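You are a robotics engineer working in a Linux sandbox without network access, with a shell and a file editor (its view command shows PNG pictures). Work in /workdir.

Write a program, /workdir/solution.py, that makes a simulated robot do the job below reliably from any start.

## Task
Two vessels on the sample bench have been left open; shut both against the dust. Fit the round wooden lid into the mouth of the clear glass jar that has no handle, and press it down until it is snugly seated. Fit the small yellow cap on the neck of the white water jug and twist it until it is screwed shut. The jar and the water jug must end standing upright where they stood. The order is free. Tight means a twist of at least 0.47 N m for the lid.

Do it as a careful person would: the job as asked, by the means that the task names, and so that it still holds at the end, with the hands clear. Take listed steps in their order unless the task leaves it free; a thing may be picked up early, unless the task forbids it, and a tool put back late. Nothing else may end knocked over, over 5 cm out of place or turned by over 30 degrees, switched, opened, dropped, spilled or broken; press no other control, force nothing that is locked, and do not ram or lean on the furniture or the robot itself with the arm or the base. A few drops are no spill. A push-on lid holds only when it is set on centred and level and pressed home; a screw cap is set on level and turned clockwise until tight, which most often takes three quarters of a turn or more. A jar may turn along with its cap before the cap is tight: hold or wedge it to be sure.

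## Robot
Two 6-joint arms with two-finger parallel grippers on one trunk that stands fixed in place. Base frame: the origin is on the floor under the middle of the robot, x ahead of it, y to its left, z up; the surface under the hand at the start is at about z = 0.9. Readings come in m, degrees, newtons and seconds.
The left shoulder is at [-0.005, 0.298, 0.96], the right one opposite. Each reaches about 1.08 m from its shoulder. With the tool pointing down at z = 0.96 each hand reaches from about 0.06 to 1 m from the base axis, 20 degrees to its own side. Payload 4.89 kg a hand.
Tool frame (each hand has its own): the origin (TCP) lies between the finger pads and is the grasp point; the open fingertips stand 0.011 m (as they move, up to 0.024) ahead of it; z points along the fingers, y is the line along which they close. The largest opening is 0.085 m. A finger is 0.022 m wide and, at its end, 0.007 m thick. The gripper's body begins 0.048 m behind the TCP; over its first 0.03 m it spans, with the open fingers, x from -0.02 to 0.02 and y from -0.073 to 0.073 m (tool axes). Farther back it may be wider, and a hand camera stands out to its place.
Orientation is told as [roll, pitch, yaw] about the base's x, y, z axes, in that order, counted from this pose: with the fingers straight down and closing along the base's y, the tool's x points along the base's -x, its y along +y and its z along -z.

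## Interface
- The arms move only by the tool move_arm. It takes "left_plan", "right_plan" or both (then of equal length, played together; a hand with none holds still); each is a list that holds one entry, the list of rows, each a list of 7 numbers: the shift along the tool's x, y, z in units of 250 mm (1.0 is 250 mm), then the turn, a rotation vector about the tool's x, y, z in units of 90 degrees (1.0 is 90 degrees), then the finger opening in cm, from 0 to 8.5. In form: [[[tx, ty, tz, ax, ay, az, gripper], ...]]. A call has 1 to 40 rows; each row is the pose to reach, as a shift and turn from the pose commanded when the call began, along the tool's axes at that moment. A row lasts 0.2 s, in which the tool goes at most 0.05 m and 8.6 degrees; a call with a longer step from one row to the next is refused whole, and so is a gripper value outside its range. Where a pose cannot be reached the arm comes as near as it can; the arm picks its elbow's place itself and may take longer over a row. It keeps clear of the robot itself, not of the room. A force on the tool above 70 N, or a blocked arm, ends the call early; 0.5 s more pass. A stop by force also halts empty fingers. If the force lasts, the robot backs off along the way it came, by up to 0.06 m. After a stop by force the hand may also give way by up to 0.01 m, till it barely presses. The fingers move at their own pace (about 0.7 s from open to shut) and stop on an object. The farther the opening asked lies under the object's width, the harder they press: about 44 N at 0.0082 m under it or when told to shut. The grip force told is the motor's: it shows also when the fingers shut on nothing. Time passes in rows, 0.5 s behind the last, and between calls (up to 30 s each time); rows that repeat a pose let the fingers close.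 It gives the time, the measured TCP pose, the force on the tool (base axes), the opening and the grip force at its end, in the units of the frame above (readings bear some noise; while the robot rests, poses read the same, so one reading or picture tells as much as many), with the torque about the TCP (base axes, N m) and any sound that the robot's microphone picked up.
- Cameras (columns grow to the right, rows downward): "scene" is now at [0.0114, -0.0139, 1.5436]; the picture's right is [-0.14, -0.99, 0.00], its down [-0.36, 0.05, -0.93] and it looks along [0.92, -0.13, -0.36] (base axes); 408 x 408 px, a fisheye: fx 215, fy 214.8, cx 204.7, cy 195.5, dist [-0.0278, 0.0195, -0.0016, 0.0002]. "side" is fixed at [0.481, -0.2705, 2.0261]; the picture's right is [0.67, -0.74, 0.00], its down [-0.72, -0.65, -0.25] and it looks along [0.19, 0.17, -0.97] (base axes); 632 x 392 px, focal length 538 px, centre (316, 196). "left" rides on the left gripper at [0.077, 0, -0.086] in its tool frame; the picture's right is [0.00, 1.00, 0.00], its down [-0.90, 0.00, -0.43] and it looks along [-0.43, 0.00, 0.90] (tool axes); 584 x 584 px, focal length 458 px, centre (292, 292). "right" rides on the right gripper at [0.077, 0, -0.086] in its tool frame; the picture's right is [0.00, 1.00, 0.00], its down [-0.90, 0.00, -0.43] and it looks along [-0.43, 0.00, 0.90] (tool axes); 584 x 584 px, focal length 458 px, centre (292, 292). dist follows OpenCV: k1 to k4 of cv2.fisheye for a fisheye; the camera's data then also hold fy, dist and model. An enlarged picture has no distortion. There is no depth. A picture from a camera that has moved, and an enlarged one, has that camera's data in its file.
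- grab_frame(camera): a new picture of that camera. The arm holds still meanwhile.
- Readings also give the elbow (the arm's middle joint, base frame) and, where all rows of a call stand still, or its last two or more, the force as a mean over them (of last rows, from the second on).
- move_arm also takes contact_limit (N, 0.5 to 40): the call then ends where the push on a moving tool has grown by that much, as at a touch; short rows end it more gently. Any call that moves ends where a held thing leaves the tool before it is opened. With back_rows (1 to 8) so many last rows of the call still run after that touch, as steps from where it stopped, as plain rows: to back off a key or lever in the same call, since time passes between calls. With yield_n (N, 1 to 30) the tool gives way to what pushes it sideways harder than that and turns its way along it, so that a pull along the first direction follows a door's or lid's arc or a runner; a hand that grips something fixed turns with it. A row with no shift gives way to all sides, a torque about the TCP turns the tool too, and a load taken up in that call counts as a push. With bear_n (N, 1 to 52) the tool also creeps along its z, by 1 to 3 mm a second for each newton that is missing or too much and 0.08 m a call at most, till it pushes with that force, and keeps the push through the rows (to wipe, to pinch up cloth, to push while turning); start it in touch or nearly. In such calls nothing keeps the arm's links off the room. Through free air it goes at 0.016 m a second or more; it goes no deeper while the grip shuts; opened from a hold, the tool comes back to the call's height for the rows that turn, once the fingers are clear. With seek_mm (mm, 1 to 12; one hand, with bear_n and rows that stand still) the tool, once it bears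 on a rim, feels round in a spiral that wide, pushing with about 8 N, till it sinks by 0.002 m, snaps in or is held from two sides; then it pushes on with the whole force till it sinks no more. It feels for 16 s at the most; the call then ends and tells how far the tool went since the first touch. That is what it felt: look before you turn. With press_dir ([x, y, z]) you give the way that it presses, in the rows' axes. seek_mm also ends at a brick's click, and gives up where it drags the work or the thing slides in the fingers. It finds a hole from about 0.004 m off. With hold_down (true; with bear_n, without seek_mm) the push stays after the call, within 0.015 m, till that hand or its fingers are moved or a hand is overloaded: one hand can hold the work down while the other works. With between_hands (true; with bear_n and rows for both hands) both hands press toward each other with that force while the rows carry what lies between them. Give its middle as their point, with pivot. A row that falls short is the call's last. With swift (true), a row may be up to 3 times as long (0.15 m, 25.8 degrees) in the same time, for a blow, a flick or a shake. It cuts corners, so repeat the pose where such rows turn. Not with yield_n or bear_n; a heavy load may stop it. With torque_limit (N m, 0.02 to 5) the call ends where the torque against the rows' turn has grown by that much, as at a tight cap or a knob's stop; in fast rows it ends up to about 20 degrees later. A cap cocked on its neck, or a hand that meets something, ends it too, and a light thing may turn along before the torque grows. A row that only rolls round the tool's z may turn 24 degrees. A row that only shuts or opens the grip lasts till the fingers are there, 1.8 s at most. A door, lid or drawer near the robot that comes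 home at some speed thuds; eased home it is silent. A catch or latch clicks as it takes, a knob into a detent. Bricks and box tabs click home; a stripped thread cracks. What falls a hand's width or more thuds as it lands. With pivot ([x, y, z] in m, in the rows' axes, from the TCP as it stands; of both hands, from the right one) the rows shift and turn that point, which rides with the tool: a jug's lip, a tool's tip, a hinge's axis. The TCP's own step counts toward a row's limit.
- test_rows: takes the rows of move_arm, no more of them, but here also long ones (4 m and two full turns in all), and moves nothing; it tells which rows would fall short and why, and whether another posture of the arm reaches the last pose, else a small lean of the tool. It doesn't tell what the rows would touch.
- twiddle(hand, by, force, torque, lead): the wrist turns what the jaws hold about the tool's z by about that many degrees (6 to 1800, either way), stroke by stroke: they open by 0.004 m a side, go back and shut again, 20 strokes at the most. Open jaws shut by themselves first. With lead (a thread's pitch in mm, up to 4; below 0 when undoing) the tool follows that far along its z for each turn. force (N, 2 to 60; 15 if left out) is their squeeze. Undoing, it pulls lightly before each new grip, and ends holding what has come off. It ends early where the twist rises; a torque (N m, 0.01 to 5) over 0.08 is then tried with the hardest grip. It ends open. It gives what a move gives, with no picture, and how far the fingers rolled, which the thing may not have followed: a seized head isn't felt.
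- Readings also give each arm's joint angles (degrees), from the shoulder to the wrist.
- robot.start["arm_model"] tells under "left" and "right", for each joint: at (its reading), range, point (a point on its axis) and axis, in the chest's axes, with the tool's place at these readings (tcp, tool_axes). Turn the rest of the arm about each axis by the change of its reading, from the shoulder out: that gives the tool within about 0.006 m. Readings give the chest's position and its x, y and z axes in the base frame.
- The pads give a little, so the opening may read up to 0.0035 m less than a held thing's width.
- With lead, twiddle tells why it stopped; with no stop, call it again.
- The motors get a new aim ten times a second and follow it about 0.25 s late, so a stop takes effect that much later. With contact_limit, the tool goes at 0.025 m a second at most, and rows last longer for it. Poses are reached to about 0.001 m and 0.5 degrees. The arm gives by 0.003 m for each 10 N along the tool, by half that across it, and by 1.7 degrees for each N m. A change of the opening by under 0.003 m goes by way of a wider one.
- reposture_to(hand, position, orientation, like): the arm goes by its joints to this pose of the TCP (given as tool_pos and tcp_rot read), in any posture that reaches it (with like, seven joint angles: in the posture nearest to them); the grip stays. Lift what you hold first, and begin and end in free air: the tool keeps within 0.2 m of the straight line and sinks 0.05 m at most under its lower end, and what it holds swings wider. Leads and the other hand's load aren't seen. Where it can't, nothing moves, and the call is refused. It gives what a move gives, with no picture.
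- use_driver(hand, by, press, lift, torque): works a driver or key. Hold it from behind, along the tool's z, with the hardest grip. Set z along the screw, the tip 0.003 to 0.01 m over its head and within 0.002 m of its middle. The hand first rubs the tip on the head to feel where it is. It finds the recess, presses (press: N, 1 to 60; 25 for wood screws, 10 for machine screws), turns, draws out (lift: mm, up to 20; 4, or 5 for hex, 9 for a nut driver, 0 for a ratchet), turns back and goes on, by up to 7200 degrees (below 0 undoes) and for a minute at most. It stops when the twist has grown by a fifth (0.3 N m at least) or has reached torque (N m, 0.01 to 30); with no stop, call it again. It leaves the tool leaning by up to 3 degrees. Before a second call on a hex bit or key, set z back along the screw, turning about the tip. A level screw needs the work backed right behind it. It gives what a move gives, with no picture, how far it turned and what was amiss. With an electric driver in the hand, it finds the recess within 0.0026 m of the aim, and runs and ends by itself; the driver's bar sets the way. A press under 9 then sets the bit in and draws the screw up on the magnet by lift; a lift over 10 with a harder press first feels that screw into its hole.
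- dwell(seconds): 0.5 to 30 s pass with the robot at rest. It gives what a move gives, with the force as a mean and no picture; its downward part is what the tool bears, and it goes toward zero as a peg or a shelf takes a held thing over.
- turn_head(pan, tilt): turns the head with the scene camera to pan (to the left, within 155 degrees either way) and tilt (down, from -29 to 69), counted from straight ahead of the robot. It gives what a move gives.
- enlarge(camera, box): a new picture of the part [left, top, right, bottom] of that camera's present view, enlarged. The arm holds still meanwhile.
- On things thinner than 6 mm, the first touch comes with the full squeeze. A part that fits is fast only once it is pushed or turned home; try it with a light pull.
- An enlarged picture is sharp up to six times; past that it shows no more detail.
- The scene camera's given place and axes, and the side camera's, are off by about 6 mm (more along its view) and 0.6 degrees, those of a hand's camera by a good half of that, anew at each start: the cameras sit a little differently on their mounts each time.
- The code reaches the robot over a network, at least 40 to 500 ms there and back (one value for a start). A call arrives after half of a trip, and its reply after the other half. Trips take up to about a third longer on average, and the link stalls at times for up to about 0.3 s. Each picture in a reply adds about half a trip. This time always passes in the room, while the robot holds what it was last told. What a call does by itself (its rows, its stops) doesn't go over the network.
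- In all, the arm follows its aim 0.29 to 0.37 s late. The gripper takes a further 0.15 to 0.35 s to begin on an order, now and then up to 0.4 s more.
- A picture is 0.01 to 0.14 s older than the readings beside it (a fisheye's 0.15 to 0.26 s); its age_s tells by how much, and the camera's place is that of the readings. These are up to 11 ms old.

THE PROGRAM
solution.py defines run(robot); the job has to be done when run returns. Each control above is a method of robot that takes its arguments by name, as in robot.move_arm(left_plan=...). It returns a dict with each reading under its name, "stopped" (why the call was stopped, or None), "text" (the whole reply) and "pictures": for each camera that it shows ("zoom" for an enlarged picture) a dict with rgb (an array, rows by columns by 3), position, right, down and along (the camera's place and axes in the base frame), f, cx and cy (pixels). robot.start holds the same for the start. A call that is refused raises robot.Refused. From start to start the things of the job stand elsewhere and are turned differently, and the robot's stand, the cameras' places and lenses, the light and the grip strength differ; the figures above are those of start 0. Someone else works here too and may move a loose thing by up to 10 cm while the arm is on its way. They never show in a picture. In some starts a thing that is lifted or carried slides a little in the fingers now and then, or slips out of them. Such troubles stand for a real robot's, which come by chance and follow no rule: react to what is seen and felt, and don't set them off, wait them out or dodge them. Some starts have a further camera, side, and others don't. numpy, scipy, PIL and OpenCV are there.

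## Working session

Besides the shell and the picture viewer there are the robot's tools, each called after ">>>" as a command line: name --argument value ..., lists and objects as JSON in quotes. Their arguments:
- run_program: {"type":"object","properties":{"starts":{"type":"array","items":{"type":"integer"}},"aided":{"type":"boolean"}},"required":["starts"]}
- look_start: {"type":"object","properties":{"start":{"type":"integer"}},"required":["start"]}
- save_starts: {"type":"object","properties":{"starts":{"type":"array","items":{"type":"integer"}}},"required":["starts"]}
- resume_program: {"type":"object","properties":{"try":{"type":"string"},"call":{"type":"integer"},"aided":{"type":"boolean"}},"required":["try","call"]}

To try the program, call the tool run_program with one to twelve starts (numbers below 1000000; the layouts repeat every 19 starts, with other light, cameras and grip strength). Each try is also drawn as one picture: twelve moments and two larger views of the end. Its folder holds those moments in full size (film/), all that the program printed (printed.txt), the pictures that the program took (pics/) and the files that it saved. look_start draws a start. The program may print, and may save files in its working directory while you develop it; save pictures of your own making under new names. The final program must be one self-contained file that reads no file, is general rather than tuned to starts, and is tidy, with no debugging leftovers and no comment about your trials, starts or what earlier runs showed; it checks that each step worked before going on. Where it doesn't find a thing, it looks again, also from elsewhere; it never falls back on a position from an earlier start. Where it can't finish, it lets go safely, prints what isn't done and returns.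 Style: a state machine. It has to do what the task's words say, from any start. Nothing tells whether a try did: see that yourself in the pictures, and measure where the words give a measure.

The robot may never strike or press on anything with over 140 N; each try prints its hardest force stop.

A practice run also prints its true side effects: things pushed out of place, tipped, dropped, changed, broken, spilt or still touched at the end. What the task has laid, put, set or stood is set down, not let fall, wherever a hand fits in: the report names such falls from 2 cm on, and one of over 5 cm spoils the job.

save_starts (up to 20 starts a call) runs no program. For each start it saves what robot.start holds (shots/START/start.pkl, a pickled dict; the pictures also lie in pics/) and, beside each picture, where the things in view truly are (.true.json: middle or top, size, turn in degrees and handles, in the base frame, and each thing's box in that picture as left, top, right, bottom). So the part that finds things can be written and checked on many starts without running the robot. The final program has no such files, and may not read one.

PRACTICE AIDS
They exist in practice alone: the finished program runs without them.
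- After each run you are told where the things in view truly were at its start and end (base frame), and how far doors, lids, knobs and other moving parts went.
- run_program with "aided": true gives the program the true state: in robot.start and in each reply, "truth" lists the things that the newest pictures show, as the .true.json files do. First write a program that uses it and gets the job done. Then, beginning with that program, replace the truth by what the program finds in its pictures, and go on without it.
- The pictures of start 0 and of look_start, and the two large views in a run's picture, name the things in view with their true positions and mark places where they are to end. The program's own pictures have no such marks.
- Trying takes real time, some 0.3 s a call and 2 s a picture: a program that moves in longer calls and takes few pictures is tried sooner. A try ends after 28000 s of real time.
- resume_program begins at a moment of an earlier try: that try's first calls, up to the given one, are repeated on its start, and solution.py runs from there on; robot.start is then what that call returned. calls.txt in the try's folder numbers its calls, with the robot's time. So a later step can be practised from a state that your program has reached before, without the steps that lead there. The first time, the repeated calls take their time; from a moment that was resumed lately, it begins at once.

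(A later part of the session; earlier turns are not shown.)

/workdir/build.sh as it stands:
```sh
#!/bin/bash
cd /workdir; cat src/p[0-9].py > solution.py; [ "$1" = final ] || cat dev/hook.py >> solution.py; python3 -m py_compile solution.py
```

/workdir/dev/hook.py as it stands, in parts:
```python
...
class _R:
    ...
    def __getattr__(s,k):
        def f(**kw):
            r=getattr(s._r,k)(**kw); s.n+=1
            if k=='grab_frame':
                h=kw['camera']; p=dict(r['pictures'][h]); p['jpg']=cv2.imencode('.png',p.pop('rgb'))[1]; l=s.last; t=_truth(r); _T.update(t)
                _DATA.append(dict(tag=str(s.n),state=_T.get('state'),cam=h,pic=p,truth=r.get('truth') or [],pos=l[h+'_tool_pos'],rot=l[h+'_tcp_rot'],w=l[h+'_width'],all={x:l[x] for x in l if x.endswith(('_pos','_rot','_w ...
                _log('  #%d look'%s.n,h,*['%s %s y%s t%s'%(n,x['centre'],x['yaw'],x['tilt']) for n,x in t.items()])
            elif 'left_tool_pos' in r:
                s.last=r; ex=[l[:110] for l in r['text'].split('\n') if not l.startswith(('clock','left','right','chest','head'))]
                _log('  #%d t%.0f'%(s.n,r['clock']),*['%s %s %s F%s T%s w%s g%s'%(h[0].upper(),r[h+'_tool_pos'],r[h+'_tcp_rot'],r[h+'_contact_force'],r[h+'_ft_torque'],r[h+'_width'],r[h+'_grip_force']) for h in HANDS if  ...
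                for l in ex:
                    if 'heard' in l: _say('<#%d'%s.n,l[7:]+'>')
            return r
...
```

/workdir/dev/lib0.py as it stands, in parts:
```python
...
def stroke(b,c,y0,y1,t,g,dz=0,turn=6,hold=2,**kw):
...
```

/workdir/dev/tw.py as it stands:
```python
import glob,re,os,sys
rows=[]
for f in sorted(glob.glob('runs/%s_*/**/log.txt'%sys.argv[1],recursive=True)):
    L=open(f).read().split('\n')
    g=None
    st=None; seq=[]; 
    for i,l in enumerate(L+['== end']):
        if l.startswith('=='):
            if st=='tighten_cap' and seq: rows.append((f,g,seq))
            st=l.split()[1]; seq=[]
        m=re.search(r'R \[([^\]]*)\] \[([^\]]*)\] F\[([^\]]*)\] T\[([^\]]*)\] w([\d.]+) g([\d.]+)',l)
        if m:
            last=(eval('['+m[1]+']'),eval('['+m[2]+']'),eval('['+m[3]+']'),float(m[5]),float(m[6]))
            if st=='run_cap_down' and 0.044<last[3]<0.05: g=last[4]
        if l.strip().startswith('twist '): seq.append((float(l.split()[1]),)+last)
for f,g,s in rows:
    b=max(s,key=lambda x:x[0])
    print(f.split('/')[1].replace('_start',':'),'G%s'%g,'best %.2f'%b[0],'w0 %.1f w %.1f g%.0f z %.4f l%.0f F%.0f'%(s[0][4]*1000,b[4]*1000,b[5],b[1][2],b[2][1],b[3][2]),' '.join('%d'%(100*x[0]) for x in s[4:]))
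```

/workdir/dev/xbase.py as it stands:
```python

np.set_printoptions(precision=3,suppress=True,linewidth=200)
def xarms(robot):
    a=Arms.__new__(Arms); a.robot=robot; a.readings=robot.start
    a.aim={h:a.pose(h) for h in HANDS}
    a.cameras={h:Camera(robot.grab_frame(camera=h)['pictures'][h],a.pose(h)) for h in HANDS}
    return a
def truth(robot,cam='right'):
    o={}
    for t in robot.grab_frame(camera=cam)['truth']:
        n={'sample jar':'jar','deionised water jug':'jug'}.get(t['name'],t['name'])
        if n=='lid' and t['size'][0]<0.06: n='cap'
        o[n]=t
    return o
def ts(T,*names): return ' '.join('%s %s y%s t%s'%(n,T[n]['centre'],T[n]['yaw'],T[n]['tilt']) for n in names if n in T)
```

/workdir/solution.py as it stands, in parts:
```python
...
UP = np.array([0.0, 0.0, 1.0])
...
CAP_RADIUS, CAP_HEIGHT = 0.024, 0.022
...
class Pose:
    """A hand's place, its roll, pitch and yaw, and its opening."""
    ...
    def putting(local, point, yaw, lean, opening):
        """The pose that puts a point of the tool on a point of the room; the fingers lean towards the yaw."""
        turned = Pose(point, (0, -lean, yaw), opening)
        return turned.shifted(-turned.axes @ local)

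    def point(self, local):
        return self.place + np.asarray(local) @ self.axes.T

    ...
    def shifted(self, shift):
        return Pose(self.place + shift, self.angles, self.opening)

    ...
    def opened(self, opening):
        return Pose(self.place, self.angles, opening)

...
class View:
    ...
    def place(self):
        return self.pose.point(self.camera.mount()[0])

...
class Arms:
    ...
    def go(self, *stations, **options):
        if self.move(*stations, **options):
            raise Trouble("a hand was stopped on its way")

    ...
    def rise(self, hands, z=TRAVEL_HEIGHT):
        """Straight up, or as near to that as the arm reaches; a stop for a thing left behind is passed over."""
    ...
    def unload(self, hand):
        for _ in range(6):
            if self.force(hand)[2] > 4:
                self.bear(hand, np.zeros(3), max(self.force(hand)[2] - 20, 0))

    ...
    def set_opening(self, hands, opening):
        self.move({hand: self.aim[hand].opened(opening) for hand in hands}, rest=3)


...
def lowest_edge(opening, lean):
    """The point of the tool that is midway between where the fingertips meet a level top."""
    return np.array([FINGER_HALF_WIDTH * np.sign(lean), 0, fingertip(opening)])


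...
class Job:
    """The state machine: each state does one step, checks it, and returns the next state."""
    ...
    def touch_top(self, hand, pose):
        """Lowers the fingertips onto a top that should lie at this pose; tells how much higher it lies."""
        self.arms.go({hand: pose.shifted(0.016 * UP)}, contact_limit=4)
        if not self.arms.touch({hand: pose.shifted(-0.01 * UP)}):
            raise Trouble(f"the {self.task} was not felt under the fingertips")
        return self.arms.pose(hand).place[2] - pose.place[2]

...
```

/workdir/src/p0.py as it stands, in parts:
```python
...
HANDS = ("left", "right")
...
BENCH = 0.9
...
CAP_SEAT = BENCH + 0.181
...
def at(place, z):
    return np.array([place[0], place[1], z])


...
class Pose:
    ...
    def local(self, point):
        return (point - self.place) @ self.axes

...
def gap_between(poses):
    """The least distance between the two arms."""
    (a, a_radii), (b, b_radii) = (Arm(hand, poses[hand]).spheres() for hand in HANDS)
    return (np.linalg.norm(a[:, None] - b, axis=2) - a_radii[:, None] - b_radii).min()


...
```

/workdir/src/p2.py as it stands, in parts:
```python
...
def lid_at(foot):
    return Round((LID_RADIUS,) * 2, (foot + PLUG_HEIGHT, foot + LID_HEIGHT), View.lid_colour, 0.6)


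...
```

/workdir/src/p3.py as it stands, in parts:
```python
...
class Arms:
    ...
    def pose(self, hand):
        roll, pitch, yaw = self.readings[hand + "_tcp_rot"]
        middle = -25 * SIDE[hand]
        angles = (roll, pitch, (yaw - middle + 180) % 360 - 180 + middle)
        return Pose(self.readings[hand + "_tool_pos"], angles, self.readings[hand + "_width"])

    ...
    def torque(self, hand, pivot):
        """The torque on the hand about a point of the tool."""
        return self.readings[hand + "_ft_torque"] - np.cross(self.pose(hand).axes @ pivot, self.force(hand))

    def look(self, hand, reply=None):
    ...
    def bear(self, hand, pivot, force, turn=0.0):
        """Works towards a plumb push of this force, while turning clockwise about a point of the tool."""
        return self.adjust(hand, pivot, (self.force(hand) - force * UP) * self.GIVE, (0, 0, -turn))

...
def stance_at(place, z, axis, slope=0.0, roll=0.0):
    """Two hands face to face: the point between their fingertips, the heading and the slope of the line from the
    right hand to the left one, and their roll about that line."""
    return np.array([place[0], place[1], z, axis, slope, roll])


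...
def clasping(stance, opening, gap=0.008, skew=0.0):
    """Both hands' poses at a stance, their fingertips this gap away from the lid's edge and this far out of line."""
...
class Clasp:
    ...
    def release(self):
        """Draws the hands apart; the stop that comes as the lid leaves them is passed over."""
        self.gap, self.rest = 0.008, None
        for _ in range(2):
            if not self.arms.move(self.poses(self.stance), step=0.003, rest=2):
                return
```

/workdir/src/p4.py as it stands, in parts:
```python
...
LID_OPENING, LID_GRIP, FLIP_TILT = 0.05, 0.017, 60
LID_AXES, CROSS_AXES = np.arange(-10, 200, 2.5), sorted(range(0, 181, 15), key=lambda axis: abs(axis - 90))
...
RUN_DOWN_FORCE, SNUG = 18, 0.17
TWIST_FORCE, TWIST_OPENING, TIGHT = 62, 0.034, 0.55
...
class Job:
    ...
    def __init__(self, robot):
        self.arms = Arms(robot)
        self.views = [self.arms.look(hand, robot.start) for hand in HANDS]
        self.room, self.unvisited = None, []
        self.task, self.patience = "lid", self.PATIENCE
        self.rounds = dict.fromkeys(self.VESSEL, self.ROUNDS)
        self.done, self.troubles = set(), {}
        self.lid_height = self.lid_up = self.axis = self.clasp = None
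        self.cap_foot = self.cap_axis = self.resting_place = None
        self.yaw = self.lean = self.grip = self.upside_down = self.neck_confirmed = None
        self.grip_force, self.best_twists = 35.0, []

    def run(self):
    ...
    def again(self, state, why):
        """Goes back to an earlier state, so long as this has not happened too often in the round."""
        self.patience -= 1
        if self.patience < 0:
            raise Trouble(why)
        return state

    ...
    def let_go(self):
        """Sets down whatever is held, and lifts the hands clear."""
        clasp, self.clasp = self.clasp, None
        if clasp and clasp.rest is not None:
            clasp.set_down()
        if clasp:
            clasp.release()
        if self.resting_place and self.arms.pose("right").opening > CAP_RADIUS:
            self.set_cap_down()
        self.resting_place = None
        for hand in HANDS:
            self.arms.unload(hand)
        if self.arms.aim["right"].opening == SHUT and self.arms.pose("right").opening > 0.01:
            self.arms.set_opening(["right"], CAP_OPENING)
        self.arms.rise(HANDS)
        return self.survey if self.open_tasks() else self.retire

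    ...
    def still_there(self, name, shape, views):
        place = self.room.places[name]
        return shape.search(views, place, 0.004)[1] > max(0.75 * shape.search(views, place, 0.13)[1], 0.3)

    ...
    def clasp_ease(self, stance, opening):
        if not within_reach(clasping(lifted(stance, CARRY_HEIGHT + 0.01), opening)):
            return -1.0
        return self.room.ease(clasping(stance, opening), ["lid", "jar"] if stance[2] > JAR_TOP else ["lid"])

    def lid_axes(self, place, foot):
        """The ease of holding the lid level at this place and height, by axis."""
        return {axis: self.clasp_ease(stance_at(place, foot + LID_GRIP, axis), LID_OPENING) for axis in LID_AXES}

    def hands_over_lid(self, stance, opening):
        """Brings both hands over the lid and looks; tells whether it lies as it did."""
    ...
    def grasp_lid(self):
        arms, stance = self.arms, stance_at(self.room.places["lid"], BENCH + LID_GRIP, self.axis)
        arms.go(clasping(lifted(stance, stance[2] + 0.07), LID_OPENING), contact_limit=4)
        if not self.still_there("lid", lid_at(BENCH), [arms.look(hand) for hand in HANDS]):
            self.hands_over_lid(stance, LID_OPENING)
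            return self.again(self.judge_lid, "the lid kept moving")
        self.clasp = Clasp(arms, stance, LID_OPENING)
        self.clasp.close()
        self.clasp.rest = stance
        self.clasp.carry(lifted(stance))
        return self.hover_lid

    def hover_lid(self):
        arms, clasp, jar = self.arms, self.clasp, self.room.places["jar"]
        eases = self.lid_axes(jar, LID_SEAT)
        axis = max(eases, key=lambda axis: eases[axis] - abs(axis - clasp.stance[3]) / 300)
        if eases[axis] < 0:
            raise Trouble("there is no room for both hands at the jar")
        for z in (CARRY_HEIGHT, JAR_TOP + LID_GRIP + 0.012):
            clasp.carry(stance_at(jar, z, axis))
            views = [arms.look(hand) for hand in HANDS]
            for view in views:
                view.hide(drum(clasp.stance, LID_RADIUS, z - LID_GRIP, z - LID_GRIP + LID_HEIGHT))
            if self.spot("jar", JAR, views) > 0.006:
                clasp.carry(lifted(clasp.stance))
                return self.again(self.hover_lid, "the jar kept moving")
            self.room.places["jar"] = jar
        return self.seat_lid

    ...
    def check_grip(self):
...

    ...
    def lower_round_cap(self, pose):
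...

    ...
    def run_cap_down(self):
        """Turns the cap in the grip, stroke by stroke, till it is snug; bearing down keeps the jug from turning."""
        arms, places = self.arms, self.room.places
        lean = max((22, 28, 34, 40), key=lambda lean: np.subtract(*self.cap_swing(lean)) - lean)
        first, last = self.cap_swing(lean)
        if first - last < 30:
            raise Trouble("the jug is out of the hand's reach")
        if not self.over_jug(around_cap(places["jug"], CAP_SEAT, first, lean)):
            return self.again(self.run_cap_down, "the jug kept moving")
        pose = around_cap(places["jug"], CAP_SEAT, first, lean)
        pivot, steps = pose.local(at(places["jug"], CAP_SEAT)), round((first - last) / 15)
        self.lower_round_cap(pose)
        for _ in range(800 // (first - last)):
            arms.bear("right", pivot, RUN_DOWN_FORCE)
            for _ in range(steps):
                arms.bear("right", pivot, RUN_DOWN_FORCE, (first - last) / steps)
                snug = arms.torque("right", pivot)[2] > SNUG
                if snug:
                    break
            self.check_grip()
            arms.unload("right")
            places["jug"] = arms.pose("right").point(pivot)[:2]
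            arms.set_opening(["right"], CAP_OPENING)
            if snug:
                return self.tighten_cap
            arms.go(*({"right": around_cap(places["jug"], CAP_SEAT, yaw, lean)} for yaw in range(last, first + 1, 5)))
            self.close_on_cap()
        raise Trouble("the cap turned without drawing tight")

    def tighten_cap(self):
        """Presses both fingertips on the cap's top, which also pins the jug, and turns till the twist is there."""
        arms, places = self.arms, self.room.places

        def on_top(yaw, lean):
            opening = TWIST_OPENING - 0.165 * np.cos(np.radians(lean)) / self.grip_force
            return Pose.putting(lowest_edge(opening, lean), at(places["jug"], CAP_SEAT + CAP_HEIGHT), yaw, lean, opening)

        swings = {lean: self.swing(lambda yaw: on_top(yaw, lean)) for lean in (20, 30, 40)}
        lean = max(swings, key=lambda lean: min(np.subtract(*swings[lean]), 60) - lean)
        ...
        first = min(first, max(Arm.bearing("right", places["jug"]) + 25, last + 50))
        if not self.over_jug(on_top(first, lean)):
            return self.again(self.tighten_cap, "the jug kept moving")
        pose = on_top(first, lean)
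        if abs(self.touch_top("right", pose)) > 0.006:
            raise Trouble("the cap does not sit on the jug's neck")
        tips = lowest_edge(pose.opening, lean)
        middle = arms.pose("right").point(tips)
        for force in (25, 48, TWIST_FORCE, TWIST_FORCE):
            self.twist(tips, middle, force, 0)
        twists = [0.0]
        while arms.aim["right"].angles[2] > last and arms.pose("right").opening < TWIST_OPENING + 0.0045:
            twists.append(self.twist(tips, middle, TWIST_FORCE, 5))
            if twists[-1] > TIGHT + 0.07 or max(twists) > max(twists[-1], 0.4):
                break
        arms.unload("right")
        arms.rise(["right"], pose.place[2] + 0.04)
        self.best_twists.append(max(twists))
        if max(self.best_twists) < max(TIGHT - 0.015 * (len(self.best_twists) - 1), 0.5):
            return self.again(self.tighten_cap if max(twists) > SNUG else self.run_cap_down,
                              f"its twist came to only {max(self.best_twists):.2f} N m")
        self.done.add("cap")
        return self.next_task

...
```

```bash
cd /workdir && python3 - <<'E'
p='src/p4.py'; s=open(p).read()
def rep(a,b):
    global s
    assert s.count(a)==1,a
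    s=s.replace(a,b)
rep('''        """The ease of holding the lid level at this place and height, by axis."""
        return {axis: self.clasp_ease(stance_at(place, foot + LID_GRIP, axis), LID_OPENING) for axis in LID_AXES}
''','''        """The ease of holding the lid level at this place and height, by axis; less where a hold was given up."""
        eases = {}
        for axis in LID_AXES:
            stance = stance_at(place, foot + LID_GRIP, axis)
            eases[axis] = self.clasp_ease(stance, LID_OPENING)
            if eases[axis] > 0:
                wrist_room = (gap_between(clasping(stance, LID_OPENING, -0.004)) - 0.025) / 0.009
                eases[axis] = min(eases[axis], wrist_room) * 0.7 ** sum(abs(axis - old) < 4 for old in self.given_up)
        return eases
''')
rep('''        if clasp:
            clasp.release()
''','''        if clasp:
            self.given_up.append(clasp.stance[3])
            clasp.release()
''')
rep('''        self.grip_force, self.best_twists = 35.0, []
''','''        self.given_up, self.grip_force, self.best_twists = [], 35.0, []
''')
rep('''        if not self.still_there("lid", lid_at(BENCH), [arms.look(hand) for hand in HANDS]):
            self.hands_over_lid(stance, LID_OPENING)
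            return self.again(self.judge_lid, "the lid kept moving")
''','''        views = [arms.look(hand) for hand in HANDS]
        if not self.still_there("lid", lid_at(BENCH), views) and not self.hands_over_lid(stance, LID_OPENING):
            return self.again(self.judge_lid, "the lid kept moving")
''')
rep('''        pivot, steps = pose.local(at(places["jug"], CAP_SEAT)), round((first - last) / 15)
        self.lower_round_cap(pose)
        for _ in range(800 // (first - last)):
            arms.bear("right", pivot, RUN_DOWN_FORCE)
            for _ in range(steps):
                arms.bear("right", pivot, RUN_DOWN_FORCE, (first - last) / steps)
                snug = arms.torque("right", pivot)[2] > SNUG
                if snug:
                    break
            self.check_grip()
''','''        pivot = pose.local(at(places["jug"], CAP_SEAT))
        self.lower_round_cap(pose)
        for _ in range(800 // (first - last)):
            snug = self.stroke(pivot, first - last)
            self.check_grip()
''')
rep('''    def tighten_cap(self):
''','''    def stroke(self, pivot, swing):
        """Turns the gripped cap through this swing, in finer steps where it drags; tells whether it came snug."""
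        self.arms.bear("right", pivot, RUN_DOWN_FORCE)
        twist = SNUG
        while swing > 0 and twist <= SNUG:
            turn = min(15 if twist < 0.6 * SNUG else 6, swing)
            self.arms.bear("right", pivot, RUN_DOWN_FORCE, turn)
            twist, swing = self.arms.torque("right", pivot)[2], swing - turn
        return twist > SNUG

    def tighten_cap(self):
''')
rep('''        for force in (25, 48, TWIST_FORCE, TWIST_FORCE):
            self.twist(tips, middle, force, 0)
        twists = [0.0]
        while arms.aim["right"].angles[2] > last and arms.pose("right").opening < TWIST_OPENING + 0.0045:
            twists.append(self.twist(tips, middle, TWIST_FORCE, 5))
            if twists[-1] > TIGHT + 0.07 or max(twists) > max(twists[-1], 0.4):
                break
''','''        steps = [(force, 0) for force in (25, 48, TWIST_FORCE, TWIST_FORCE)] + [(TWIST_FORCE, 5)] * int((first - last) / 5)
        twists = []
        for force, turn in steps:
            twists.append(self.twist(tips, middle, force, turn) * (turn > 0))
            splaying = (arms.readings["right_grip_force"] > 0.62 * self.grip_force
                        or arms.pose("right").opening > TWIST_OPENING + 0.004)
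            if splaying or twists[-1] > TIGHT + 0.07 or max(twists) > max(twists[-1], 0.4):
                break
''')
rep('''            return self.again(self.tighten_cap if max(twists) > SNUG else self.run_cap_down,
''','''            return self.again(self.tighten_cap if splaying or max(twists) > SNUG else self.run_cap_down,
''')
open(p,'w').write(s)
p='dev/hook.py'; s=open(p).read()
rep("not l.startswith(('clock','left','right','chest','head'))","not l.startswith(('clock','left_','right_','left joints','right joints','chest','head'))")
open(p,'w').write(s)
E
./build.sh; awk 'length>125{print FILENAME": "FNR": "length}' src/*.py
```

```text
src/p4.py: 435: 126
```

>>> run_program --starts '[2012,2002,114,108,2005,2016,2017,2018]'

```text
start 2012: the program ran to its end; ended at 287 s after 146 calls; force stops 0; side effects: none; picture: runs/063_start2012/film.png
truly, at the start (base frame, m): sample jar middle [0.494, 0.049, 0.982], turned -61.0 degrees; deionised water jug middle [0.778, -0.177, 0.999], turned -100.0 degrees; measuring jug middle [0.48, -0.336, 0.972], turned -70.0 degrees; lid middle [0.44, -0.15, 0.911], turned 90.0 degrees; lid middle [0.48, 0.21, 0.913], turned 90.0 degrees; sponge middle [0.44, 0.35, 0.916]
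truly, at the end (base frame, m): sample jar middle [0.494, 0.049, 0.982], turned -61.0 degrees; deionised water jug middle [0.777, -0.177, 0.999], turned -105.0 degrees; measuring jug middle [0.48, -0.336, 0.972], turned -70.0 degrees; sponge middle [0.44, 0.35, 0.916]; lid middle [0.494, 0.049, 1.068], turned 92.0 degrees
truly, parts that move: sample scale tare button slides from 0 (shut) to 2 (open) mm: -0 at the start, -0 to -0 on the way, -0 at the end; left sample bench drawer slides from 0 (shut) to 415 (open) mm: 0 at the start, 0 to 0 on the way, 0 at the end; right sample bench drawer slides from 0 (shut) to 415 (open) mm: 0 at the start, 0 to 0 on the way, 0 at the end; spray bottle trigger turns from 0 (shut) to 20 (open) degrees: -0 at the start, -0 to -0 on the way, -0 at the end
survey#0 grasp_lid#18 seat_lid#34 <#45 snap> (top -0.4) grasp_cap#61 set_cap#72 (seek) run_cap_down#76 tighten_cap#114 (top -1.7) 
AGAIN its twist came to only 0.52 N m tighten_cap#130 (top -2.0) The jar is shut.
The jug is shut.
twists [-0.03, 0.6, 0.55] cpu 19

start 2002: the program ran to its end; ended at 273 s after 141 calls; force stops 0; side effects: none; picture: runs/063_start2002/film.png
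truly, at the start (base frame, m): sample jar middle [0.447, -0.01, 0.982], turned 78.0 degrees; deionised water jug middle [0.588, -0.229, 0.999], turned 81.0 degrees; measuring jug middle [0.579, -0.42, 0.972], turned -70.0 degrees; lid middle [0.48, 0.16, 0.913], turned 90.0 degrees; lid middle [0.44, -0.2, 0.911], turned 90.0 degrees; sponge middle [0.44, 0.3, 0.916]; sample scale tare button middle [0.616, 0.31, 0.964], slid to -0.0 (shut 0.0, open 0.002)
truly, at the end (base frame, m): sample jar middle [0.447, -0.01, 0.982], turned 78.0 degrees; deionised water jug middle [0.588, -0.229, 0.999], turned 76.0 degrees; lid middle [0.588, -0.229, 1.091], turned -169.0 degrees; sponge middle [0.44, 0.3, 0.916]; measuring jug middle [0.579, -0.42, 0.972], turned -70.0 degrees; sample scale tare button middle [0.616, 0.31, 0.964], slid to -0.0 (shut 0.0, open 0.002); lid middle [0.447, -0.01, 1.068], turned 90.0 degrees
truly, parts that move: sample scale tare button slides from 0 (shut) to 2 (open) mm: -0 at the start, -0 to -0 on the way, -0 at the end; left sample bench drawer slides from 0 (shut) to 415 (open) mm: 0 at the start, 0 to 0 on the way, 0 at the end; right sample bench drawer slides from 0 (shut) to 415 (open) mm: 0 at the start, 0 to 0 on the way, 0 at the end
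survey#0 grasp_lid#17 seat_lid#33 <#44 snap> (top -0.3) grasp_cap#61 set_cap#72 run_cap_down#75 tighten_cap#113 (top -1.9) 
AGAIN its twist came to only -0.00 N m tighten_cap#126 (top -1.9) The jar is shut.
The jug is shut.
twists [-0.15, 0.48, 0.65] cpu 19

start 114: the program ran to its end; ended at 373 s after 178 calls; force stops 0; side effects: none; picture: runs/063_start114/film.png
truly, at the start (base frame, m): sample jar middle [0.599, 0.01, 0.982], turned 109.0 degrees; deionised water jug middle [0.853, -0.358, 0.999], turned -86.0 degrees; lid middle [0.58, 0.16, 0.913], turned 90.0 degrees; measuring jug middle [0.624, -0.42, 0.972], turned -70.0 degrees; lid middle [0.54, -0.2, 0.911], turned 90.0 degrees; sponge middle [0.54, 0.3, 0.916]
truly, at the end (base frame, m): sample jar middle [0.599, 0.01, 0.982], turned 109.0 degrees; deionised water jug middle [0.851, -0.358, 0.999], turned -88.0 degrees; sponge middle [0.54, 0.3, 0.916]; measuring jug middle [0.624, -0.42, 0.972], turned -70.0 degrees
truly, parts that move: sample scale tare button slides from 0 (shut) to 2 (open) mm: -0 at the start, -0 to -0 on the way, -0 at the end; bottom left reference sample cabinet drawer slides from 0 (shut) to 125 (open) mm: 0 at the start, 0 to 0 on the way, 0 at the end; analyser hood turns from 0 (shut) to 95 (open) degrees: -0 at the start, -0 to -0 on the way, -0 at the end; left sample bench drawer slides from 0 (shut) to 415 (open) mm: 0 at the start, 0 to 0 on the way, 0 at the end; right sample bench drawer slides from 0 (shut) to 415 (open) mm: 0 at the start, 0 to 0 on the way, 0 at the end
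survey#0 grasp_lid#18 seat_lid#35 <#46 snap> (top -0.5) grasp_cap#62 set_cap#73 run_cap_down#76 tighten_cap#115 (top -2.1) 
AGAIN its twist came to only 0.35 N m tighten_cap#131 (top -2.1) 
AGAIN its twist came to only 0.51 N m tighten_cap#146 (top -2.1) 
AGAIN its twist came to only 0.51 N m tighten_cap#161 (top -2.1) The jar is shut.
The jug is shut.
twists [-0.01, 0.6, 0.48] cpu 19

start 108: the program ran to its end; ended at 273 s after 130 calls; force stops 0; side effects: none; picture: runs/063_start108/film.png
truly, at the start (base frame, m): sample jar middle [0.543, 0.073, 0.982], turned 147.0 degrees; deionised water jug middle [0.47, -0.256, 0.999], turned 149.0 degrees; lid middle [0.53, 0.21, 0.913], turned 90.0 degrees; lid middle [0.49, -0.15, 0.911], turned 90.0 degrees; sponge middle [0.49, 0.35, 0.916]
truly, at the end (base frame, m): sample jar middle [0.543, 0.073, 0.982], turned 147.0 degrees; deionised water jug middle [0.47, -0.257, 0.999], turned 145.0 degrees; lid middle [0.47, -0.257, 1.091], turned -62.0 degrees; measuring jug middle [0.53, -0.452, 0.972], turned -70.0 degrees; sponge middle [0.49, 0.35, 0.916]; lid middle [0.544, 0.072, 1.068], turned 98.0 degrees
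truly, parts that move: sample scale tare button slides from 0 (shut) to 2 (open) mm: -0 at the start, -0 to -0 on the way, -0 at the end; left sample bench drawer slides from 0 (shut) to 415 (open) mm: 0 at the start, 0 to 0 on the way, 0 at the end; right sample bench drawer slides from 0 (shut) to 415 (open) mm: 0 at the start, 0 to 0 on the way, 0 at the end
survey#0 grasp_lid#18 seat_lid#34 <#43 snap> (top -0.7) grasp_cap#59 set_cap#70 (seek) run_cap_down#74 tighten_cap#112 (top -1.9) The jar is shut.
The jug is shut.
twists [0.57, 0.6, 0.45] cpu 19

start 2005: the program ran to its end; ended at 386 s after 164 calls; force stops 0; side effects: none; picture: runs/063_start2005/film.png
truly, at the start (base frame, m): sample jar middle [0.434, 0.115, 0.982], turned -148.0 degrees; deionised water jug middle [0.704, -0.157, 0.999], turned -40.0 degrees; measuring jug middle [0.53, -0.29, 0.972], turned -70.0 degrees; lid middle [0.53, 0.26, 0.913], turned 90.0 degrees; lid middle [0.49, -0.1, 0.911], turned 90.0 degrees
truly, at the end (base frame, m): sample jar middle [0.434, 0.115, 0.982], turned -148.0 degrees; deionised water jug middle [0.704, -0.158, 0.999], turned -41.0 degrees; lid middle [0.434, 0.115, 1.068], turned 92.0 degrees; measuring jug middle [0.53, -0.29, 0.972], turned -70.0 degrees; sponge middle [0.49, 0.4, 0.916]; lid middle [0.704, -0.158, 1.091], turned -132.0 degrees
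truly, parts that move: sample scale tare button slides from 0 (shut) to 2 (open) mm: -0 at the start, -0 to -0 on the way, -0 at the end; analyser hood turns from 0 (shut) to 95 (open) degrees: -0 at the start, -0 to -0 on the way, -0 at the end; left sample bench drawer slides from 0 (shut) to 415 (open) mm: 0 at the start, 0 to 0 on the way, 0 at the end; right sample bench drawer slides from 0 (shut) to 415 (open) mm: 0 at the start, 0 to 0 on the way, 0 at the end
survey#0 grasp_lid#18 seat_lid#35 <#46 snap> (top -0.3) grasp_cap#62 set_cap#73 run_cap_down#76 tighten_cap#114 (top -2.1) 
AGAIN its twist came to only 0.36 N m tighten_cap#131 (top -2.1) 
AGAIN its twist came to only 0.36 N m tighten_cap#148 (top -1.9) The jar is shut.
The jug is shut.
twists [-0.14, 0.57, 0.48] cpu 19

start 2016: the program ran to its end; ended at 287 s after 133 calls; force stops 0; side effects: none; picture: runs/063_start2016/film.png
truly, at the start (base frame, m): sample jar middle [0.533, 0.007, 0.982], turned 80.0 degrees; deionised water jug middle [0.821, -0.095, 0.999], turned -164.0 degrees; lid middle [0.54, -0.15, 0.911], turned 90.0 degrees; measuring jug middle [0.58, -0.308, 0.972], turned -70.0 degrees; lid middle [0.58, 0.21, 0.913], turned 90.0 degrees
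truly, at the end (base frame, m): sample jar middle [0.533, 0.007, 0.982], turned 79.0 degrees; deionised water jug middle [0.821, -0.096, 0.999], turned -169.0 degrees; measuring jug middle [0.58, -0.308, 0.972], turned -70.0 degrees; sponge middle [0.54, 0.35, 0.916]; lid middle [0.533, 0.007, 1.067], turned 89.0 degrees
truly, parts that move: sample scale tare button slides from 0 (shut) to 2 (open) mm: -0 at the start, -0 to -0 on the way, -0 at the end; spray bottle trigger turns from 0 (shut) to 20 (open) degrees: -0 at the start, -0 to -0 on the way, -0 at the end; left sample bench drawer slides from 0 (shut) to 415 (open) mm: 0 at the start, 0 to 0 on the way, 0 at the end; right sample bench drawer slides from 0 (shut) to 415 (open) mm: 0 at the start, 0 to 0 on the way, 0 at the end
survey#0 grasp_lid#18 seat_lid#34 (top -0.4) <#53 snap> grasp_cap#61 set_cap#72 run_cap_down#75 tighten_cap#114 (top -1.8) The jar is shut.
The jug is shut.
twists [0.61, 0.61, 0.6] cpu 19

start 2017: the program ran to its end; ended at 431 s after 209 calls; force stops 0; side effects: none; picture: runs/063_start2017/film.png
truly, at the start (base frame, m): sample jar middle [0.51, 0.047, 0.982], turned 90.0 degrees; deionised water jug middle [0.521, -0.095, 0.999], turned -17.0 degrees; measuring jug middle [0.53, -0.343, 0.972], turned -70.0 degrees; lid middle [0.49, -0.2, 0.911], turned 90.0 degrees; lid middle [0.53, 0.16, 0.913], turned 90.0 degrees; sponge middle [0.49, 0.3, 0.916]
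truly, at the end (base frame, m): sample jar middle [0.51, 0.048, 0.982], turned 89.0 degrees; deionised water jug middle [0.52, -0.096, 0.999], turned -21.0 degrees; measuring jug middle [0.53, -0.343, 0.972], turned -70.0 degrees; lid middle [0.52, -0.096, 1.091], turned -146.0 degrees; sponge middle [0.49, 0.3, 0.916]; lid middle [0.51, 0.048, 1.068], turned 91.0 degrees; sample scale tare button middle [0.666, 0.31, 0.964], slid to -0.0 (shut 0.0, open 0.002)
truly, parts that move: sample scale tare button slides from 0 (shut) to 2 (open) mm: -0 at the start, -0 to -0 on the way, -0 at the end; left sample bench drawer slides from 0 (shut) to 415 (open) mm: 0 at the start, 0 to 0 on the way, 0 at the end; spray bottle trigger turns from 0 (shut) to 20 (open) degrees: -0 at the start, -0 to -0 on the way, -0 at the end; right sample bench drawer slides from 0 (shut) to 415 (open) mm: 0 at the start, 0 to 0 on the way, 0 at the end
survey#0 grasp_lid#24 
TROUBLE the hands were stopped while they carried the lid survey#45 grasp_lid#72 seat_lid#88 <#99 snap> (top -0.3) grasp_cap#115 set_cap#126 run_cap_down#129 tighten_cap#167 (top -2.0) 
AGAIN its twist came to only 0.00 N m tighten_cap#179 (top -1.9) 
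AGAIN its twist came to only 0.53 N m tighten_cap#194 (top -1.9) The jar is shut.
The jug is shut.
twists [0.0, 0.54, 0.54] cpu 37

start 2018: the program ran to its end; ended at 625 s after 266 calls; force stops 0; side effects: none; picture: runs/063_start2018/film.png
truly, at the start (base frame, m): sample jar middle [0.634, 0.173, 0.982], turned 170.0 degrees; deionised water jug middle [0.704, -0.102, 0.999], turned 76.0 degrees; lid middle [0.48, 0.26, 0.913], turned 90.0 degrees; lid middle [0.44, -0.1, 0.911], turned 90.0 degrees
truly, at the end (base frame, m): sample jar middle [0.634, 0.173, 0.982], turned 170.0 degrees; deionised water jug middle [0.703, -0.101, 0.999], turned 71.0 degrees; sponge middle [0.44, 0.4, 0.916]; measuring jug middle [0.615, -0.32, 0.972], turned -70.0 degrees; lid middle [0.634, 0.173, 1.067], turned 76.0 degrees; sample scale tare button middle [0.616, 0.41, 0.964], slid to -0.0 (shut 0.0, open 0.002)
truly, parts that move: spray bottle trigger turns from 0 (shut) to 20 (open) degrees: -0 at the start, -0 to -0 on the way, -0 at the end; sample scale tare button slides from 0 (shut) to 2 (open) mm: -0 at the start, -0 to -0 on the way, -0 at the end; analyser hood turns from 0 (shut) to 95 (open) degrees: -0 at the start, -0 to -0 on the way, -0 at the end; bottom left reference sample cabinet drawer slides from 0 (shut) to 125 (open) mm: 0 at the start, 0 to 0 on the way, 0 at the end; left sample bench drawer slides from 0 (shut) to 415 (open) mm: 0 at the start, 0 to 0 on the way, 0 at the end; right sample bench drawer slides from 0 (shut) to 415 (open) mm: 0 at the start, 0 to 0 on the way, 0 at the end
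survey#0 grasp_lid#18 seat_lid#34 (top -0.6) <#54 snap> grasp_cap#62 
TROUBLE the cap is not in the fingers survey#71 grasp_cap#88 <#96 thud> 
TROUBLE the cap is not in the fingers survey#97 grasp_cap#114 
AGAIN the cap could not be taken the right way up park_cap#121 <#122 thud> turn_cap_over#125 grasp_cap#130 
AGAIN the cap could not be taken the right way up park_cap#137 turn_cap_over#141 
TROUBLE a hand was stopped on its way survey#150 grasp_cap#167 
AGAIN the cap could not be taken the right way up park_cap#174 turn_cap_over#177 grasp_cap#197 set_cap#208 run_cap_down#211 tighten_cap#249 (top -1.9) The jar is shut.
The jug is shut.
twists [-0.19, 0.52, 0.67] cpu 60
```

```bash
cd /workdir && python3 dev/tw.py 063; grep -A7 -m1 '== tighten_cap' runs/063_start2005/log.txt | cut -c1-140; grep -A7 -m1 '== tighten_cap' runs/063_start114/log.txt | cut -c1-140; grep -B6 -m1 'hands were stopped' runs/063_start2017/log.txt | sed -E 's/ T\[[^]]*\]//g' | cut -c1-330; cat xb.sh
```

```text
063:108 G41.0 best 0.60 w0 30.5 w 32.0 g11 z 1.1260 l-22 F60 51 54 56 60 45
063:114 G29.0 best 0.35 w0 30.3 w 33.8 g18 z 1.1250 l-22 F65 35
063:114 G29.0 best 0.51 w0 29.8 w 31.1 g12 z 1.1262 l-22 F61 49 51 47
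063:114 G29.0 best 0.21 w0 28.6 w 33.6 g17 z 1.1250 l-22 F62 21 15
063:114 G29.0 best 0.60 w0 28.8 w 31.8 g12 z 1.1261 l-22 F58 60 48
063:2002 G22.4 best -0.01 w0 30.3 w 36.6 g17 z 1.1243 l-21 F61 
063:2002 G22.4 best 0.65 w0 28.4 w 33.5 g14 z 1.1258 l-22 F62 48 65
063:2005 G27.5 best 0.36 w0 21.8 w 33.6 g16 z 1.1251 l-22 F62 36 23 19
063:2005 G27.5 best 0.27 w0 29.9 w 34.3 g18 z 1.1243 l-22 F61 18 17 27
063:2005 G27.5 best 0.57 w0 29.2 w 30.8 g12 z 1.1262 l-22 F62 56 48
063:2012 G32.0 best 0.52 w0 29.8 w 32.4 g12 z 1.1259 l-22 F61 51 52 43
063:2012 G32.0 best 0.60 w0 30.0 w 33.2 g12 z 1.1260 l-22 F63 60 55
063:2016 G26.4 best 0.61 w0 29.1 w 30.8 g11 z 1.1263 l-22 F61 53 60 61 61 60
063:2017 G27.7 best 0.02 w0 21.5 w 21.5 g7 z 1.1273 l-20 F26 
063:2017 G27.7 best 0.53 w0 29.1 w 30.4 g11 z 1.1264 l-21 F63 53 51
063:2017 G27.7 best 0.54 w0 29.6 w 31.3 g12 z 1.1263 l-22 F62 54 54
063:2018 G30.1 best 0.67 w0 29.3 w 31.6 g12 z 1.1258 l-22 F62 52 67
== tighten_cap #114
  #115 t277 R [0.6997, -0.1616, 1.1689] [0.2, -22.2, 41.1] F[1.0, 0.5, 0.6] T[-0.02, 0.0, -0.01] w0.0616 g0.1 
  #116 t278 R [0.7047, -0.1556, 1.1689] [-0.3, -19.9, 47.0] F[-0.4, -0.3, 1.0] T[0.04, 0.0, 0.03] w0.0616 g0.1 
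  #117 look right
   search yellow 1.081 [ 0.704  -0.1584] 0.79
   search yellow 1.081 [ 0.704  -0.1584] 0.79
  #118 t281 R [0.7051, -0.1565, 1.1459] [-0.3, -19.9, 47.0] F[0.1, -0.5, 0.9] T[0.02, 0.01, 0.0] w0.0287 g0.0 
  #119 t285 R [0.7066, -0.1555, 1.1275] [0.0, -20.1, 47.2] F[0.1, 0.8, 0.6] T[0.01, -0.01, -0.03] w0.0287 g0.1 ['stopped in row 16 (right ha
== tighten_cap #115
  #116 t248 R [0.8489, -0.3612, 1.1692] [0.0, -22.2, 32.0] F[0.5, -0.5, -0.1] T[0.06, 0.02, -0.02] w0.062 g0.0 
  #117 t249 R [0.854, -0.3571, 1.1701] [0.0, -20.1, 29.4] F[1.0, -0.1, 0.7] T[0.0, 0.02, 0.02] w0.062 g0.1 
  #118 look right
   search yellow 1.081 [ 0.851  -0.3583] 0.83
   search yellow 1.081 [ 0.851  -0.3583] 0.83
  #119 t251 R [0.8546, -0.3583, 1.1448] [0.0, -20.1, 29.4] F[-0.6, -0.1, -0.2] T[0.0, 0.02, 0.01] w0.0289 g0.1 
  #120 t255 R [0.8551, -0.3556, 1.1275] [-0.1, -20.1, 29.4] F[0.1, -0.3, 0.8] T[-0.01, 0.01, 0.01] w0.0292 g0.0 ['stopped in row 17 (right h
   clasp [ 0.531   0.1599  0.917  -5.      0.      0.    ] sq 18.0 sh -1.6 gap -8.9 skew 0.2
  #34 t82 L [0.5871, 0.1561, 0.9386] [0.1, -10.5, 174.8] F[18.8, -1.2, -0.4] w0.0518 g5.5 R [0.476, 0.1652, 0.9351] [-0.1, -10.8, -4.7] F[-19.3, 0.3, 2.5] w0.0515 g5.6 
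   clasp [ 0.531   0.1599  0.917  -5.      0.      0.    ] sq 19.0 sh 0.9 gap -9.2 skew 0.3
  #35 t83 L [0.5861, 0.1564, 0.9584] [0.0, -10.5, 174.8] F[18.4, -0.9, 2.2] w0.0524 g5.5 R [0.4755, 0.1659, 0.949] [-0.2, -10.6, -4.7] F[-20.1, 1.0, -2.6] w0.0515 g5.3 ['right hand out of reach, approached as far as the arm can: row 2 (row 2: the arm would meet the other arm; sho']
   clasp [ 0.531   0.1599  0.9356 -5.      0.      0.    ] sq 19.3 sh 0.7 gap -9.4 skew 0.4

TROUBLE the hands were stopped while they carried the lid
#!/bin/bash
cd /workdir; cat src/p[0-9].py dev/xbase.py dev/$1.py > solution.py; python3 -m py_compile solution.py
```

```bash
cd /workdir && cat dev/xbase.py; ls dev; cat > dev/tw_exp.py <<'E'


JUGP=np.array([0.704,-0.1575]); YAW=47; G=27.5
VARIANTS=[('old',),('sq',0.033,0.004,8),('sq',0.033,0.006,8),('sq',0.033,0.005,0),('sq',0.034,0.007,20),('old',)]*2
def run(robot):
    if not {'left','right'}<={*(robot.start.get('pictures') or {})}:
        robot.start['pictures']={h:robot.grab_frame(camera=h)['pictures'][h] for h in HANDS}
    j=Job(robot); arms=j.arms; j.task='cap'; lean=20
    def st(): return '%d/%.1f/%.0f'%(arms.force('right')[2],arms.pose('right').opening*1000,arms.readings['right_grip_force'])
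    for v in VARIANTS:
        op=0.034-0.155/G if v[0]=='old' else v[1]
        pose=Pose.putting(lowest_edge(op,lean),at(JUGP,CAP_SEAT+CAP_HEIGHT),YAW,lean,op)
        arms.rise(['right'],pose.place[2]+0.03); arms.go({'right':pose.shifted(0.03*UP).opened(0.05)})
        j.touch_top('right',pose); tips=lowest_edge(op,lean); middle=arms.pose('right').point(tips); o=[st()]
        if v[0]=='sq':
            if v[3]: j.twist(tips,middle,v[3],0); o.append(st())
            arms.aim['right']=arms.aim['right'].opened(op-v[2])
        ok=True
        for f in (25,48,62,62):
            j.twist(tips,middle,f,0); o.append(st())
        if arms.readings['right_grip_force']<0.8*G and TWIST:
            for _ in range(3): t=j.twist(tips,middle,62,5); o.append('T%.2f '%t+st())
        print(v,*o)
        arms.unload('right')
    arms.rise(['right'])
TWIST=False
E
cat src/p[0-9].py dev/tw_exp.py > solution.py; python3 -m py_compile solution.py
```

```text
np.set_printoptions(precision=3,suppress=True,linewidth=200)
def xarms(robot):
    a=Arms.__new__(Arms); a.robot=robot; a.readings=robot.start
    a.aim={h:a.pose(h) for h in HANDS}
    a.cameras={h:Camera(robot.grab_frame(camera=h)['pictures'][h],a.pose(h)) for h in HANDS}
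    return a
def truth(robot,cam='right'):
    o={}
    for t in robot.grab_frame(camera=cam)['truth']:
        n={'sample jar':'jar','deionised water jug':'jug'}.get(t['name'],t['name'])
        if n=='lid' and t['size'][0]<0.06: n='cap'
        o[n]=t
    return o
def ts(T,*names): return ' '.join('%s %s y%s t%s'%(n,T[n]['centre'],T[n]['yaw'],T[n]['tilt']) for n in names if n in T)
c1.py
c10.py
c2.py
c3.py
c4.py
c5.py
c6.py
c7.py
c8.py
c9.py
c_038_start70.pkl
c_048_start71.pkl
c_048_start72.pkl
c_048_start73.pkl
c_048_start75.pkl
c_048_start78.pkl
c_055_start2012.pkl
c_061_start2012.pkl
cache.py
cal.pkl
cast2.py
casts.pkl
casts.py
data.py
e1.py
e10.py
e11.py
e2.py
e3.py
e4.py
e5.py
e6.py
e7.py
e8.py
e9.py
g1.py
g2.py
g3.py
g4.py
gap.py
gap2.py
h1.py
h2.py
h3.py
h4.py
h5.py
h6.py
h7.py
h8.py
h9.py
hook.py
i1.py
l1.py
l2.py
l3.py
l4.py
l5.py
l6.py
l7.py
l8.py
l9.py
lc.py
lib0.py
lz.py
m1.py
m2.py
m3.py
m4.py
mem.py
mont.py
show.py
solid.py
tw.py
vis.py
x1.py
x10.py
x11.py
x12.py
x13.py
x2.py
x3.py
x4.py
x5.py
x6.py
x7.py
x8.py
x9.py
xbase.py
xt.py
```

>>> resume_program --try "063_start2005" --call 114

```text
start 2005: the program ran to its end; ended at 643 s after 160 calls; force stops 0; side effects: none; picture: runs/064_start2005/film.png
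truly, at the start (base frame, m): sample jar middle [0.434, 0.115, 0.982], turned -148.0 degrees; deionised water jug middle [0.704, -0.157, 0.999], turned -40.0 degrees; measuring jug middle [0.53, -0.29, 0.972], turned -70.0 degrees; lid middle [0.53, 0.26, 0.913], turned 90.0 degrees; lid middle [0.49, -0.1, 0.911], turned 90.0 degrees
truly, at the end (base frame, m): sample jar middle [0.434, 0.115, 0.982], turned -148.0 degrees; deionised water jug middle [0.705, -0.159, 0.999], turned -40.0 degrees; lid middle [0.705, -0.159, 1.091], turned -125.0 degrees; measuring jug middle [0.53, -0.29, 0.972], turned -70.0 degrees; lid middle [0.434, 0.115, 1.068], turned 92.0 degrees; ink pad middle [0.71, 0.07, 0.908], turned -90.0 degrees; sponge middle [0.49, 0.4, 0.916]; analyser plug middle [0.989, -0.34, 1.06], turned 90.0 degrees; analyser cord middle [0.867, -0.388, 0.944]; sample scale tare button middle [0.666, 0.41, 0.964], slid to -0.0 (shut 0.0, open 0.002); rubber stamp middle [0.73, 0.21, 0.939], turned -90.0 degrees
truly, parts that move: analyser hood turns from 0 (shut) to 95 (open) degrees: -0 at the start, -0 to -0 on the way, -0 at the end; left sample bench drawer slides from 0 (shut) to 415 (open) mm: 0 at the start, 0 to 0 on the way, 0 at the end; right sample bench drawer slides from 0 (shut) to 415 (open) mm: 0 at the start, 0 to 0 on the way, 0 at the end; sample scale tare button slides from 0 (shut) to 2 (open) mm: -0 at the start, -0 to -0 on the way, -0 at the end
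('old',) 0/28.5/0 21/29.2/2 41/29.8/6 61/31.1/12 63/31.1/12
('sq', 0.033, 0.004, 8) 0/32.6/0 6/32.6/0 24/31.3/5 42/32.1/9 60/33.8/16 61/36.3/18
('sq', 0.033, 0.006, 8) 0/32.8/0 8/32.8/0 23/24.9/5 42/24.9/6 10/85.9/5 28/87.8/4
('sq', 0.033, 0.005, 0) 1/33.4/0 21/26.9/4 41/27.2/6 62/31.0/13 61/31.0/12
('sq', 0.034, 0.007, 20) 1/33.4/0 17/34.8/2 25/28.1/6 46/28.7/7 60/29.3/9 59/29.3/10
('old',) 0/28.7/0 19/22.5/0 43/30.8/9 57/32.5/14 61/33.5/16
('old',) 0/28.8/0 23/28.8/3 42/30.6/9 60/33.6/15 62/34.6/16
('sq', 0.033, 0.004, 8) 0/32.7/0 6/32.7/0 22/29.1/5 39/44.7/13 65/31.2/13 62/33.2/13
('sq', 0.033, 0.006, 8) 0/33.6/0 5/33.6/0 23/33.6/4 48/25.7/6 9/85.0/5 25/88.0/3
('sq', 0.033, 0.005, 0) 0/33.5/0 21/28.1/2 45/29.1/7 59/31.3/12 62/31.3/12
('sq', 0.034, 0.007, 20) 0/34.1/0 16/34.9/2 26/28.6/5 44/28.6/6 62/29.4/10 62/29.4/10
('old',) 0/27.8/0 23/29.0/2 43/29.7/7 60/31.2/10 61/31.5/11
```

```bash
cd /workdir && tail -5 solution.py && cat > dev/tw_exp.py <<'E'


JUGP=np.array([0.704,-0.1575]); YAW=47; G=27.5
VARIANTS=[(20,0,0),(32,0,0),(20,0.006,20),(32,0.006,20),(20,0.006,32)]*6
TWIST=False
def run(robot):
    if not {'left','right'}<={*(robot.start.get('pictures') or {})}:
        robot.start['pictures']={h:robot.grab_frame(camera=h)['pictures'][h] for h in HANDS}
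    j=Job(robot); arms=j.arms; j.task='cap'; out={}; P=JUGP
    def st(): return '%.0f/%.0f'%(arms.pose('right').opening*1000,arms.readings['right_grip_force'])
    for v in VARIANTS:
        lean,extra,first=v
        cmd=0.034-0.165*np.cos(np.radians(lean))/G; op=cmd+extra
        pose=Pose.putting(lowest_edge(op,lean),at(P,CAP_SEAT+CAP_HEIGHT),YAW,lean,op)
        arms.rise(['right'],pose.place[2]+0.02); arms.go({'right':pose.shifted(0.02*UP).opened(0.05)})
        j.touch_top('right',pose); tips=lowest_edge(cmd,lean); middle=arms.pose('right').point(tips); o=[]
        if extra:
            j.twist(tips,middle,first,0); o.append(st())
            arms.set_opening(['right'],cmd); o.append(st())
        for f in (48,62,62) if extra else (25,48,62,62):
            j.twist(tips,middle,f,0); o.append(st())
            if arms.readings['right_grip_force']>0.62*G or arms.pose('right').opening>0.038: break
        else:
            for _ in range(3*TWIST): t=j.twist(tips,middle,62,5); o.append('T%.2f'%t)
        out.setdefault(v,[]).append(' '.join(o))
        arms.unload('right')
    arms.rise(['right'])
    for v,o in out.items(): print(v,*o,sep=' | ')
E
cat src/p[0-9].py dev/tw_exp.py > solution.py; python3 -m py_compile solution.py
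```

```text
            for _ in range(3): t=j.twist(tips,middle,62,5); o.append('T%.2f '%t+st())
        print(v,*o)
        arms.unload('right')
    arms.rise(['right'])
TWIST=False
```

>>> resume_program --try "063_start2005" --call 114

```text
start 2005: the program ran to its end; ended at 1141 s after 374 calls; force stops 0; side effects: none; picture: runs/065_start2005/film.png
truly, at the start (base frame, m): sample jar middle [0.434, 0.115, 0.982], turned -148.0 degrees; deionised water jug middle [0.704, -0.157, 0.999], turned -40.0 degrees; measuring jug middle [0.53, -0.29, 0.972], turned -70.0 degrees; lid middle [0.53, 0.26, 0.913], turned 90.0 degrees; lid middle [0.49, -0.1, 0.911], turned 90.0 degrees
truly, at the end (base frame, m): sample jar middle [0.434, 0.115, 0.982], turned -148.0 degrees; deionised water jug middle [0.706, -0.161, 0.999], turned -39.0 degrees; lid middle [0.706, -0.161, 1.091], turned -124.0 degrees; measuring jug middle [0.53, -0.29, 0.972], turned -70.0 degrees; lid middle [0.434, 0.115, 1.068], turned 92.0 degrees; ink pad middle [0.71, 0.07, 0.908], turned -90.0 degrees; sponge middle [0.49, 0.4, 0.916]; analyser plug middle [0.989, -0.34, 1.06], turned 90.0 degrees; analyser cord middle [0.867, -0.388, 0.944]; sample scale tare button middle [0.666, 0.41, 0.964], slid to -0.0 (shut 0.0, open 0.002); rubber stamp middle [0.73, 0.21, 0.939], turned -90.0 degrees
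truly, parts that move: sample scale tare button slides from 0 (shut) to 2 (open) mm: -0 at the start, -0 to -0 on the way, -0 at the end; right sample bench drawer slides from 0 (shut) to 415 (open) mm: 0 at the start, 0 to 0 on the way, 0 at the end
(20, 0, 0) | 29/2 30/6 31/10 30/11 | 31/3 32/7 33/15 36/16 | 29/2 30/9 31/10 31/11 | 30/2 31/8 33/13 34/16 | 31/4 34/10 86/3 | 30/3 32/8 33/14 35/16
(32, 0, 0) | 30/1 28/5 34/11 32/12 | 29/2 30/6 31/9 32/10 | 30/2 30/6 31/9 32/10 | 24/0 33/7 33/11 33/12 | 30/2 31/6 32/12 32/12 | 25/0 31/8 32/12 33/13
(20, 0.006, 20) | 38/2 29/1 31/8 32/13 32/14 | 35/3 28/1 27/13 82/6 | 36/2 27/3 28/5 30/11 31/13 | 35/3 28/7 28/7 85/7 | 39/2 27/6 27/6 30/12 38/16 | 35/2 28/2 30/7 31/12 31/12
(32, 0.006, 20) | 36/2 25/1 30/2 31/7 32/12 | 36/2 28/7 28/7 28/8 52/19 | 35/1 28/6 28/7 51/18 | 36/2 27/6 27/7 28/6 29/8 | 36/1 28/4 28/6 32/9 32/11 | 34/3 28/6 28/6 54/18
(20, 0.006, 32) | 35/9 32/5 30/7 32/13 33/13 | 35/3 28/2 27/14 32/12 34/15 | 35/2 29/3 31/9 33/14 33/15 | 36/3 28/7 28/7 31/11 32/11 | 35/3 30/4 30/8 30/12 30/11 | 35/3 28/3 30/8 31/11 31/12
```

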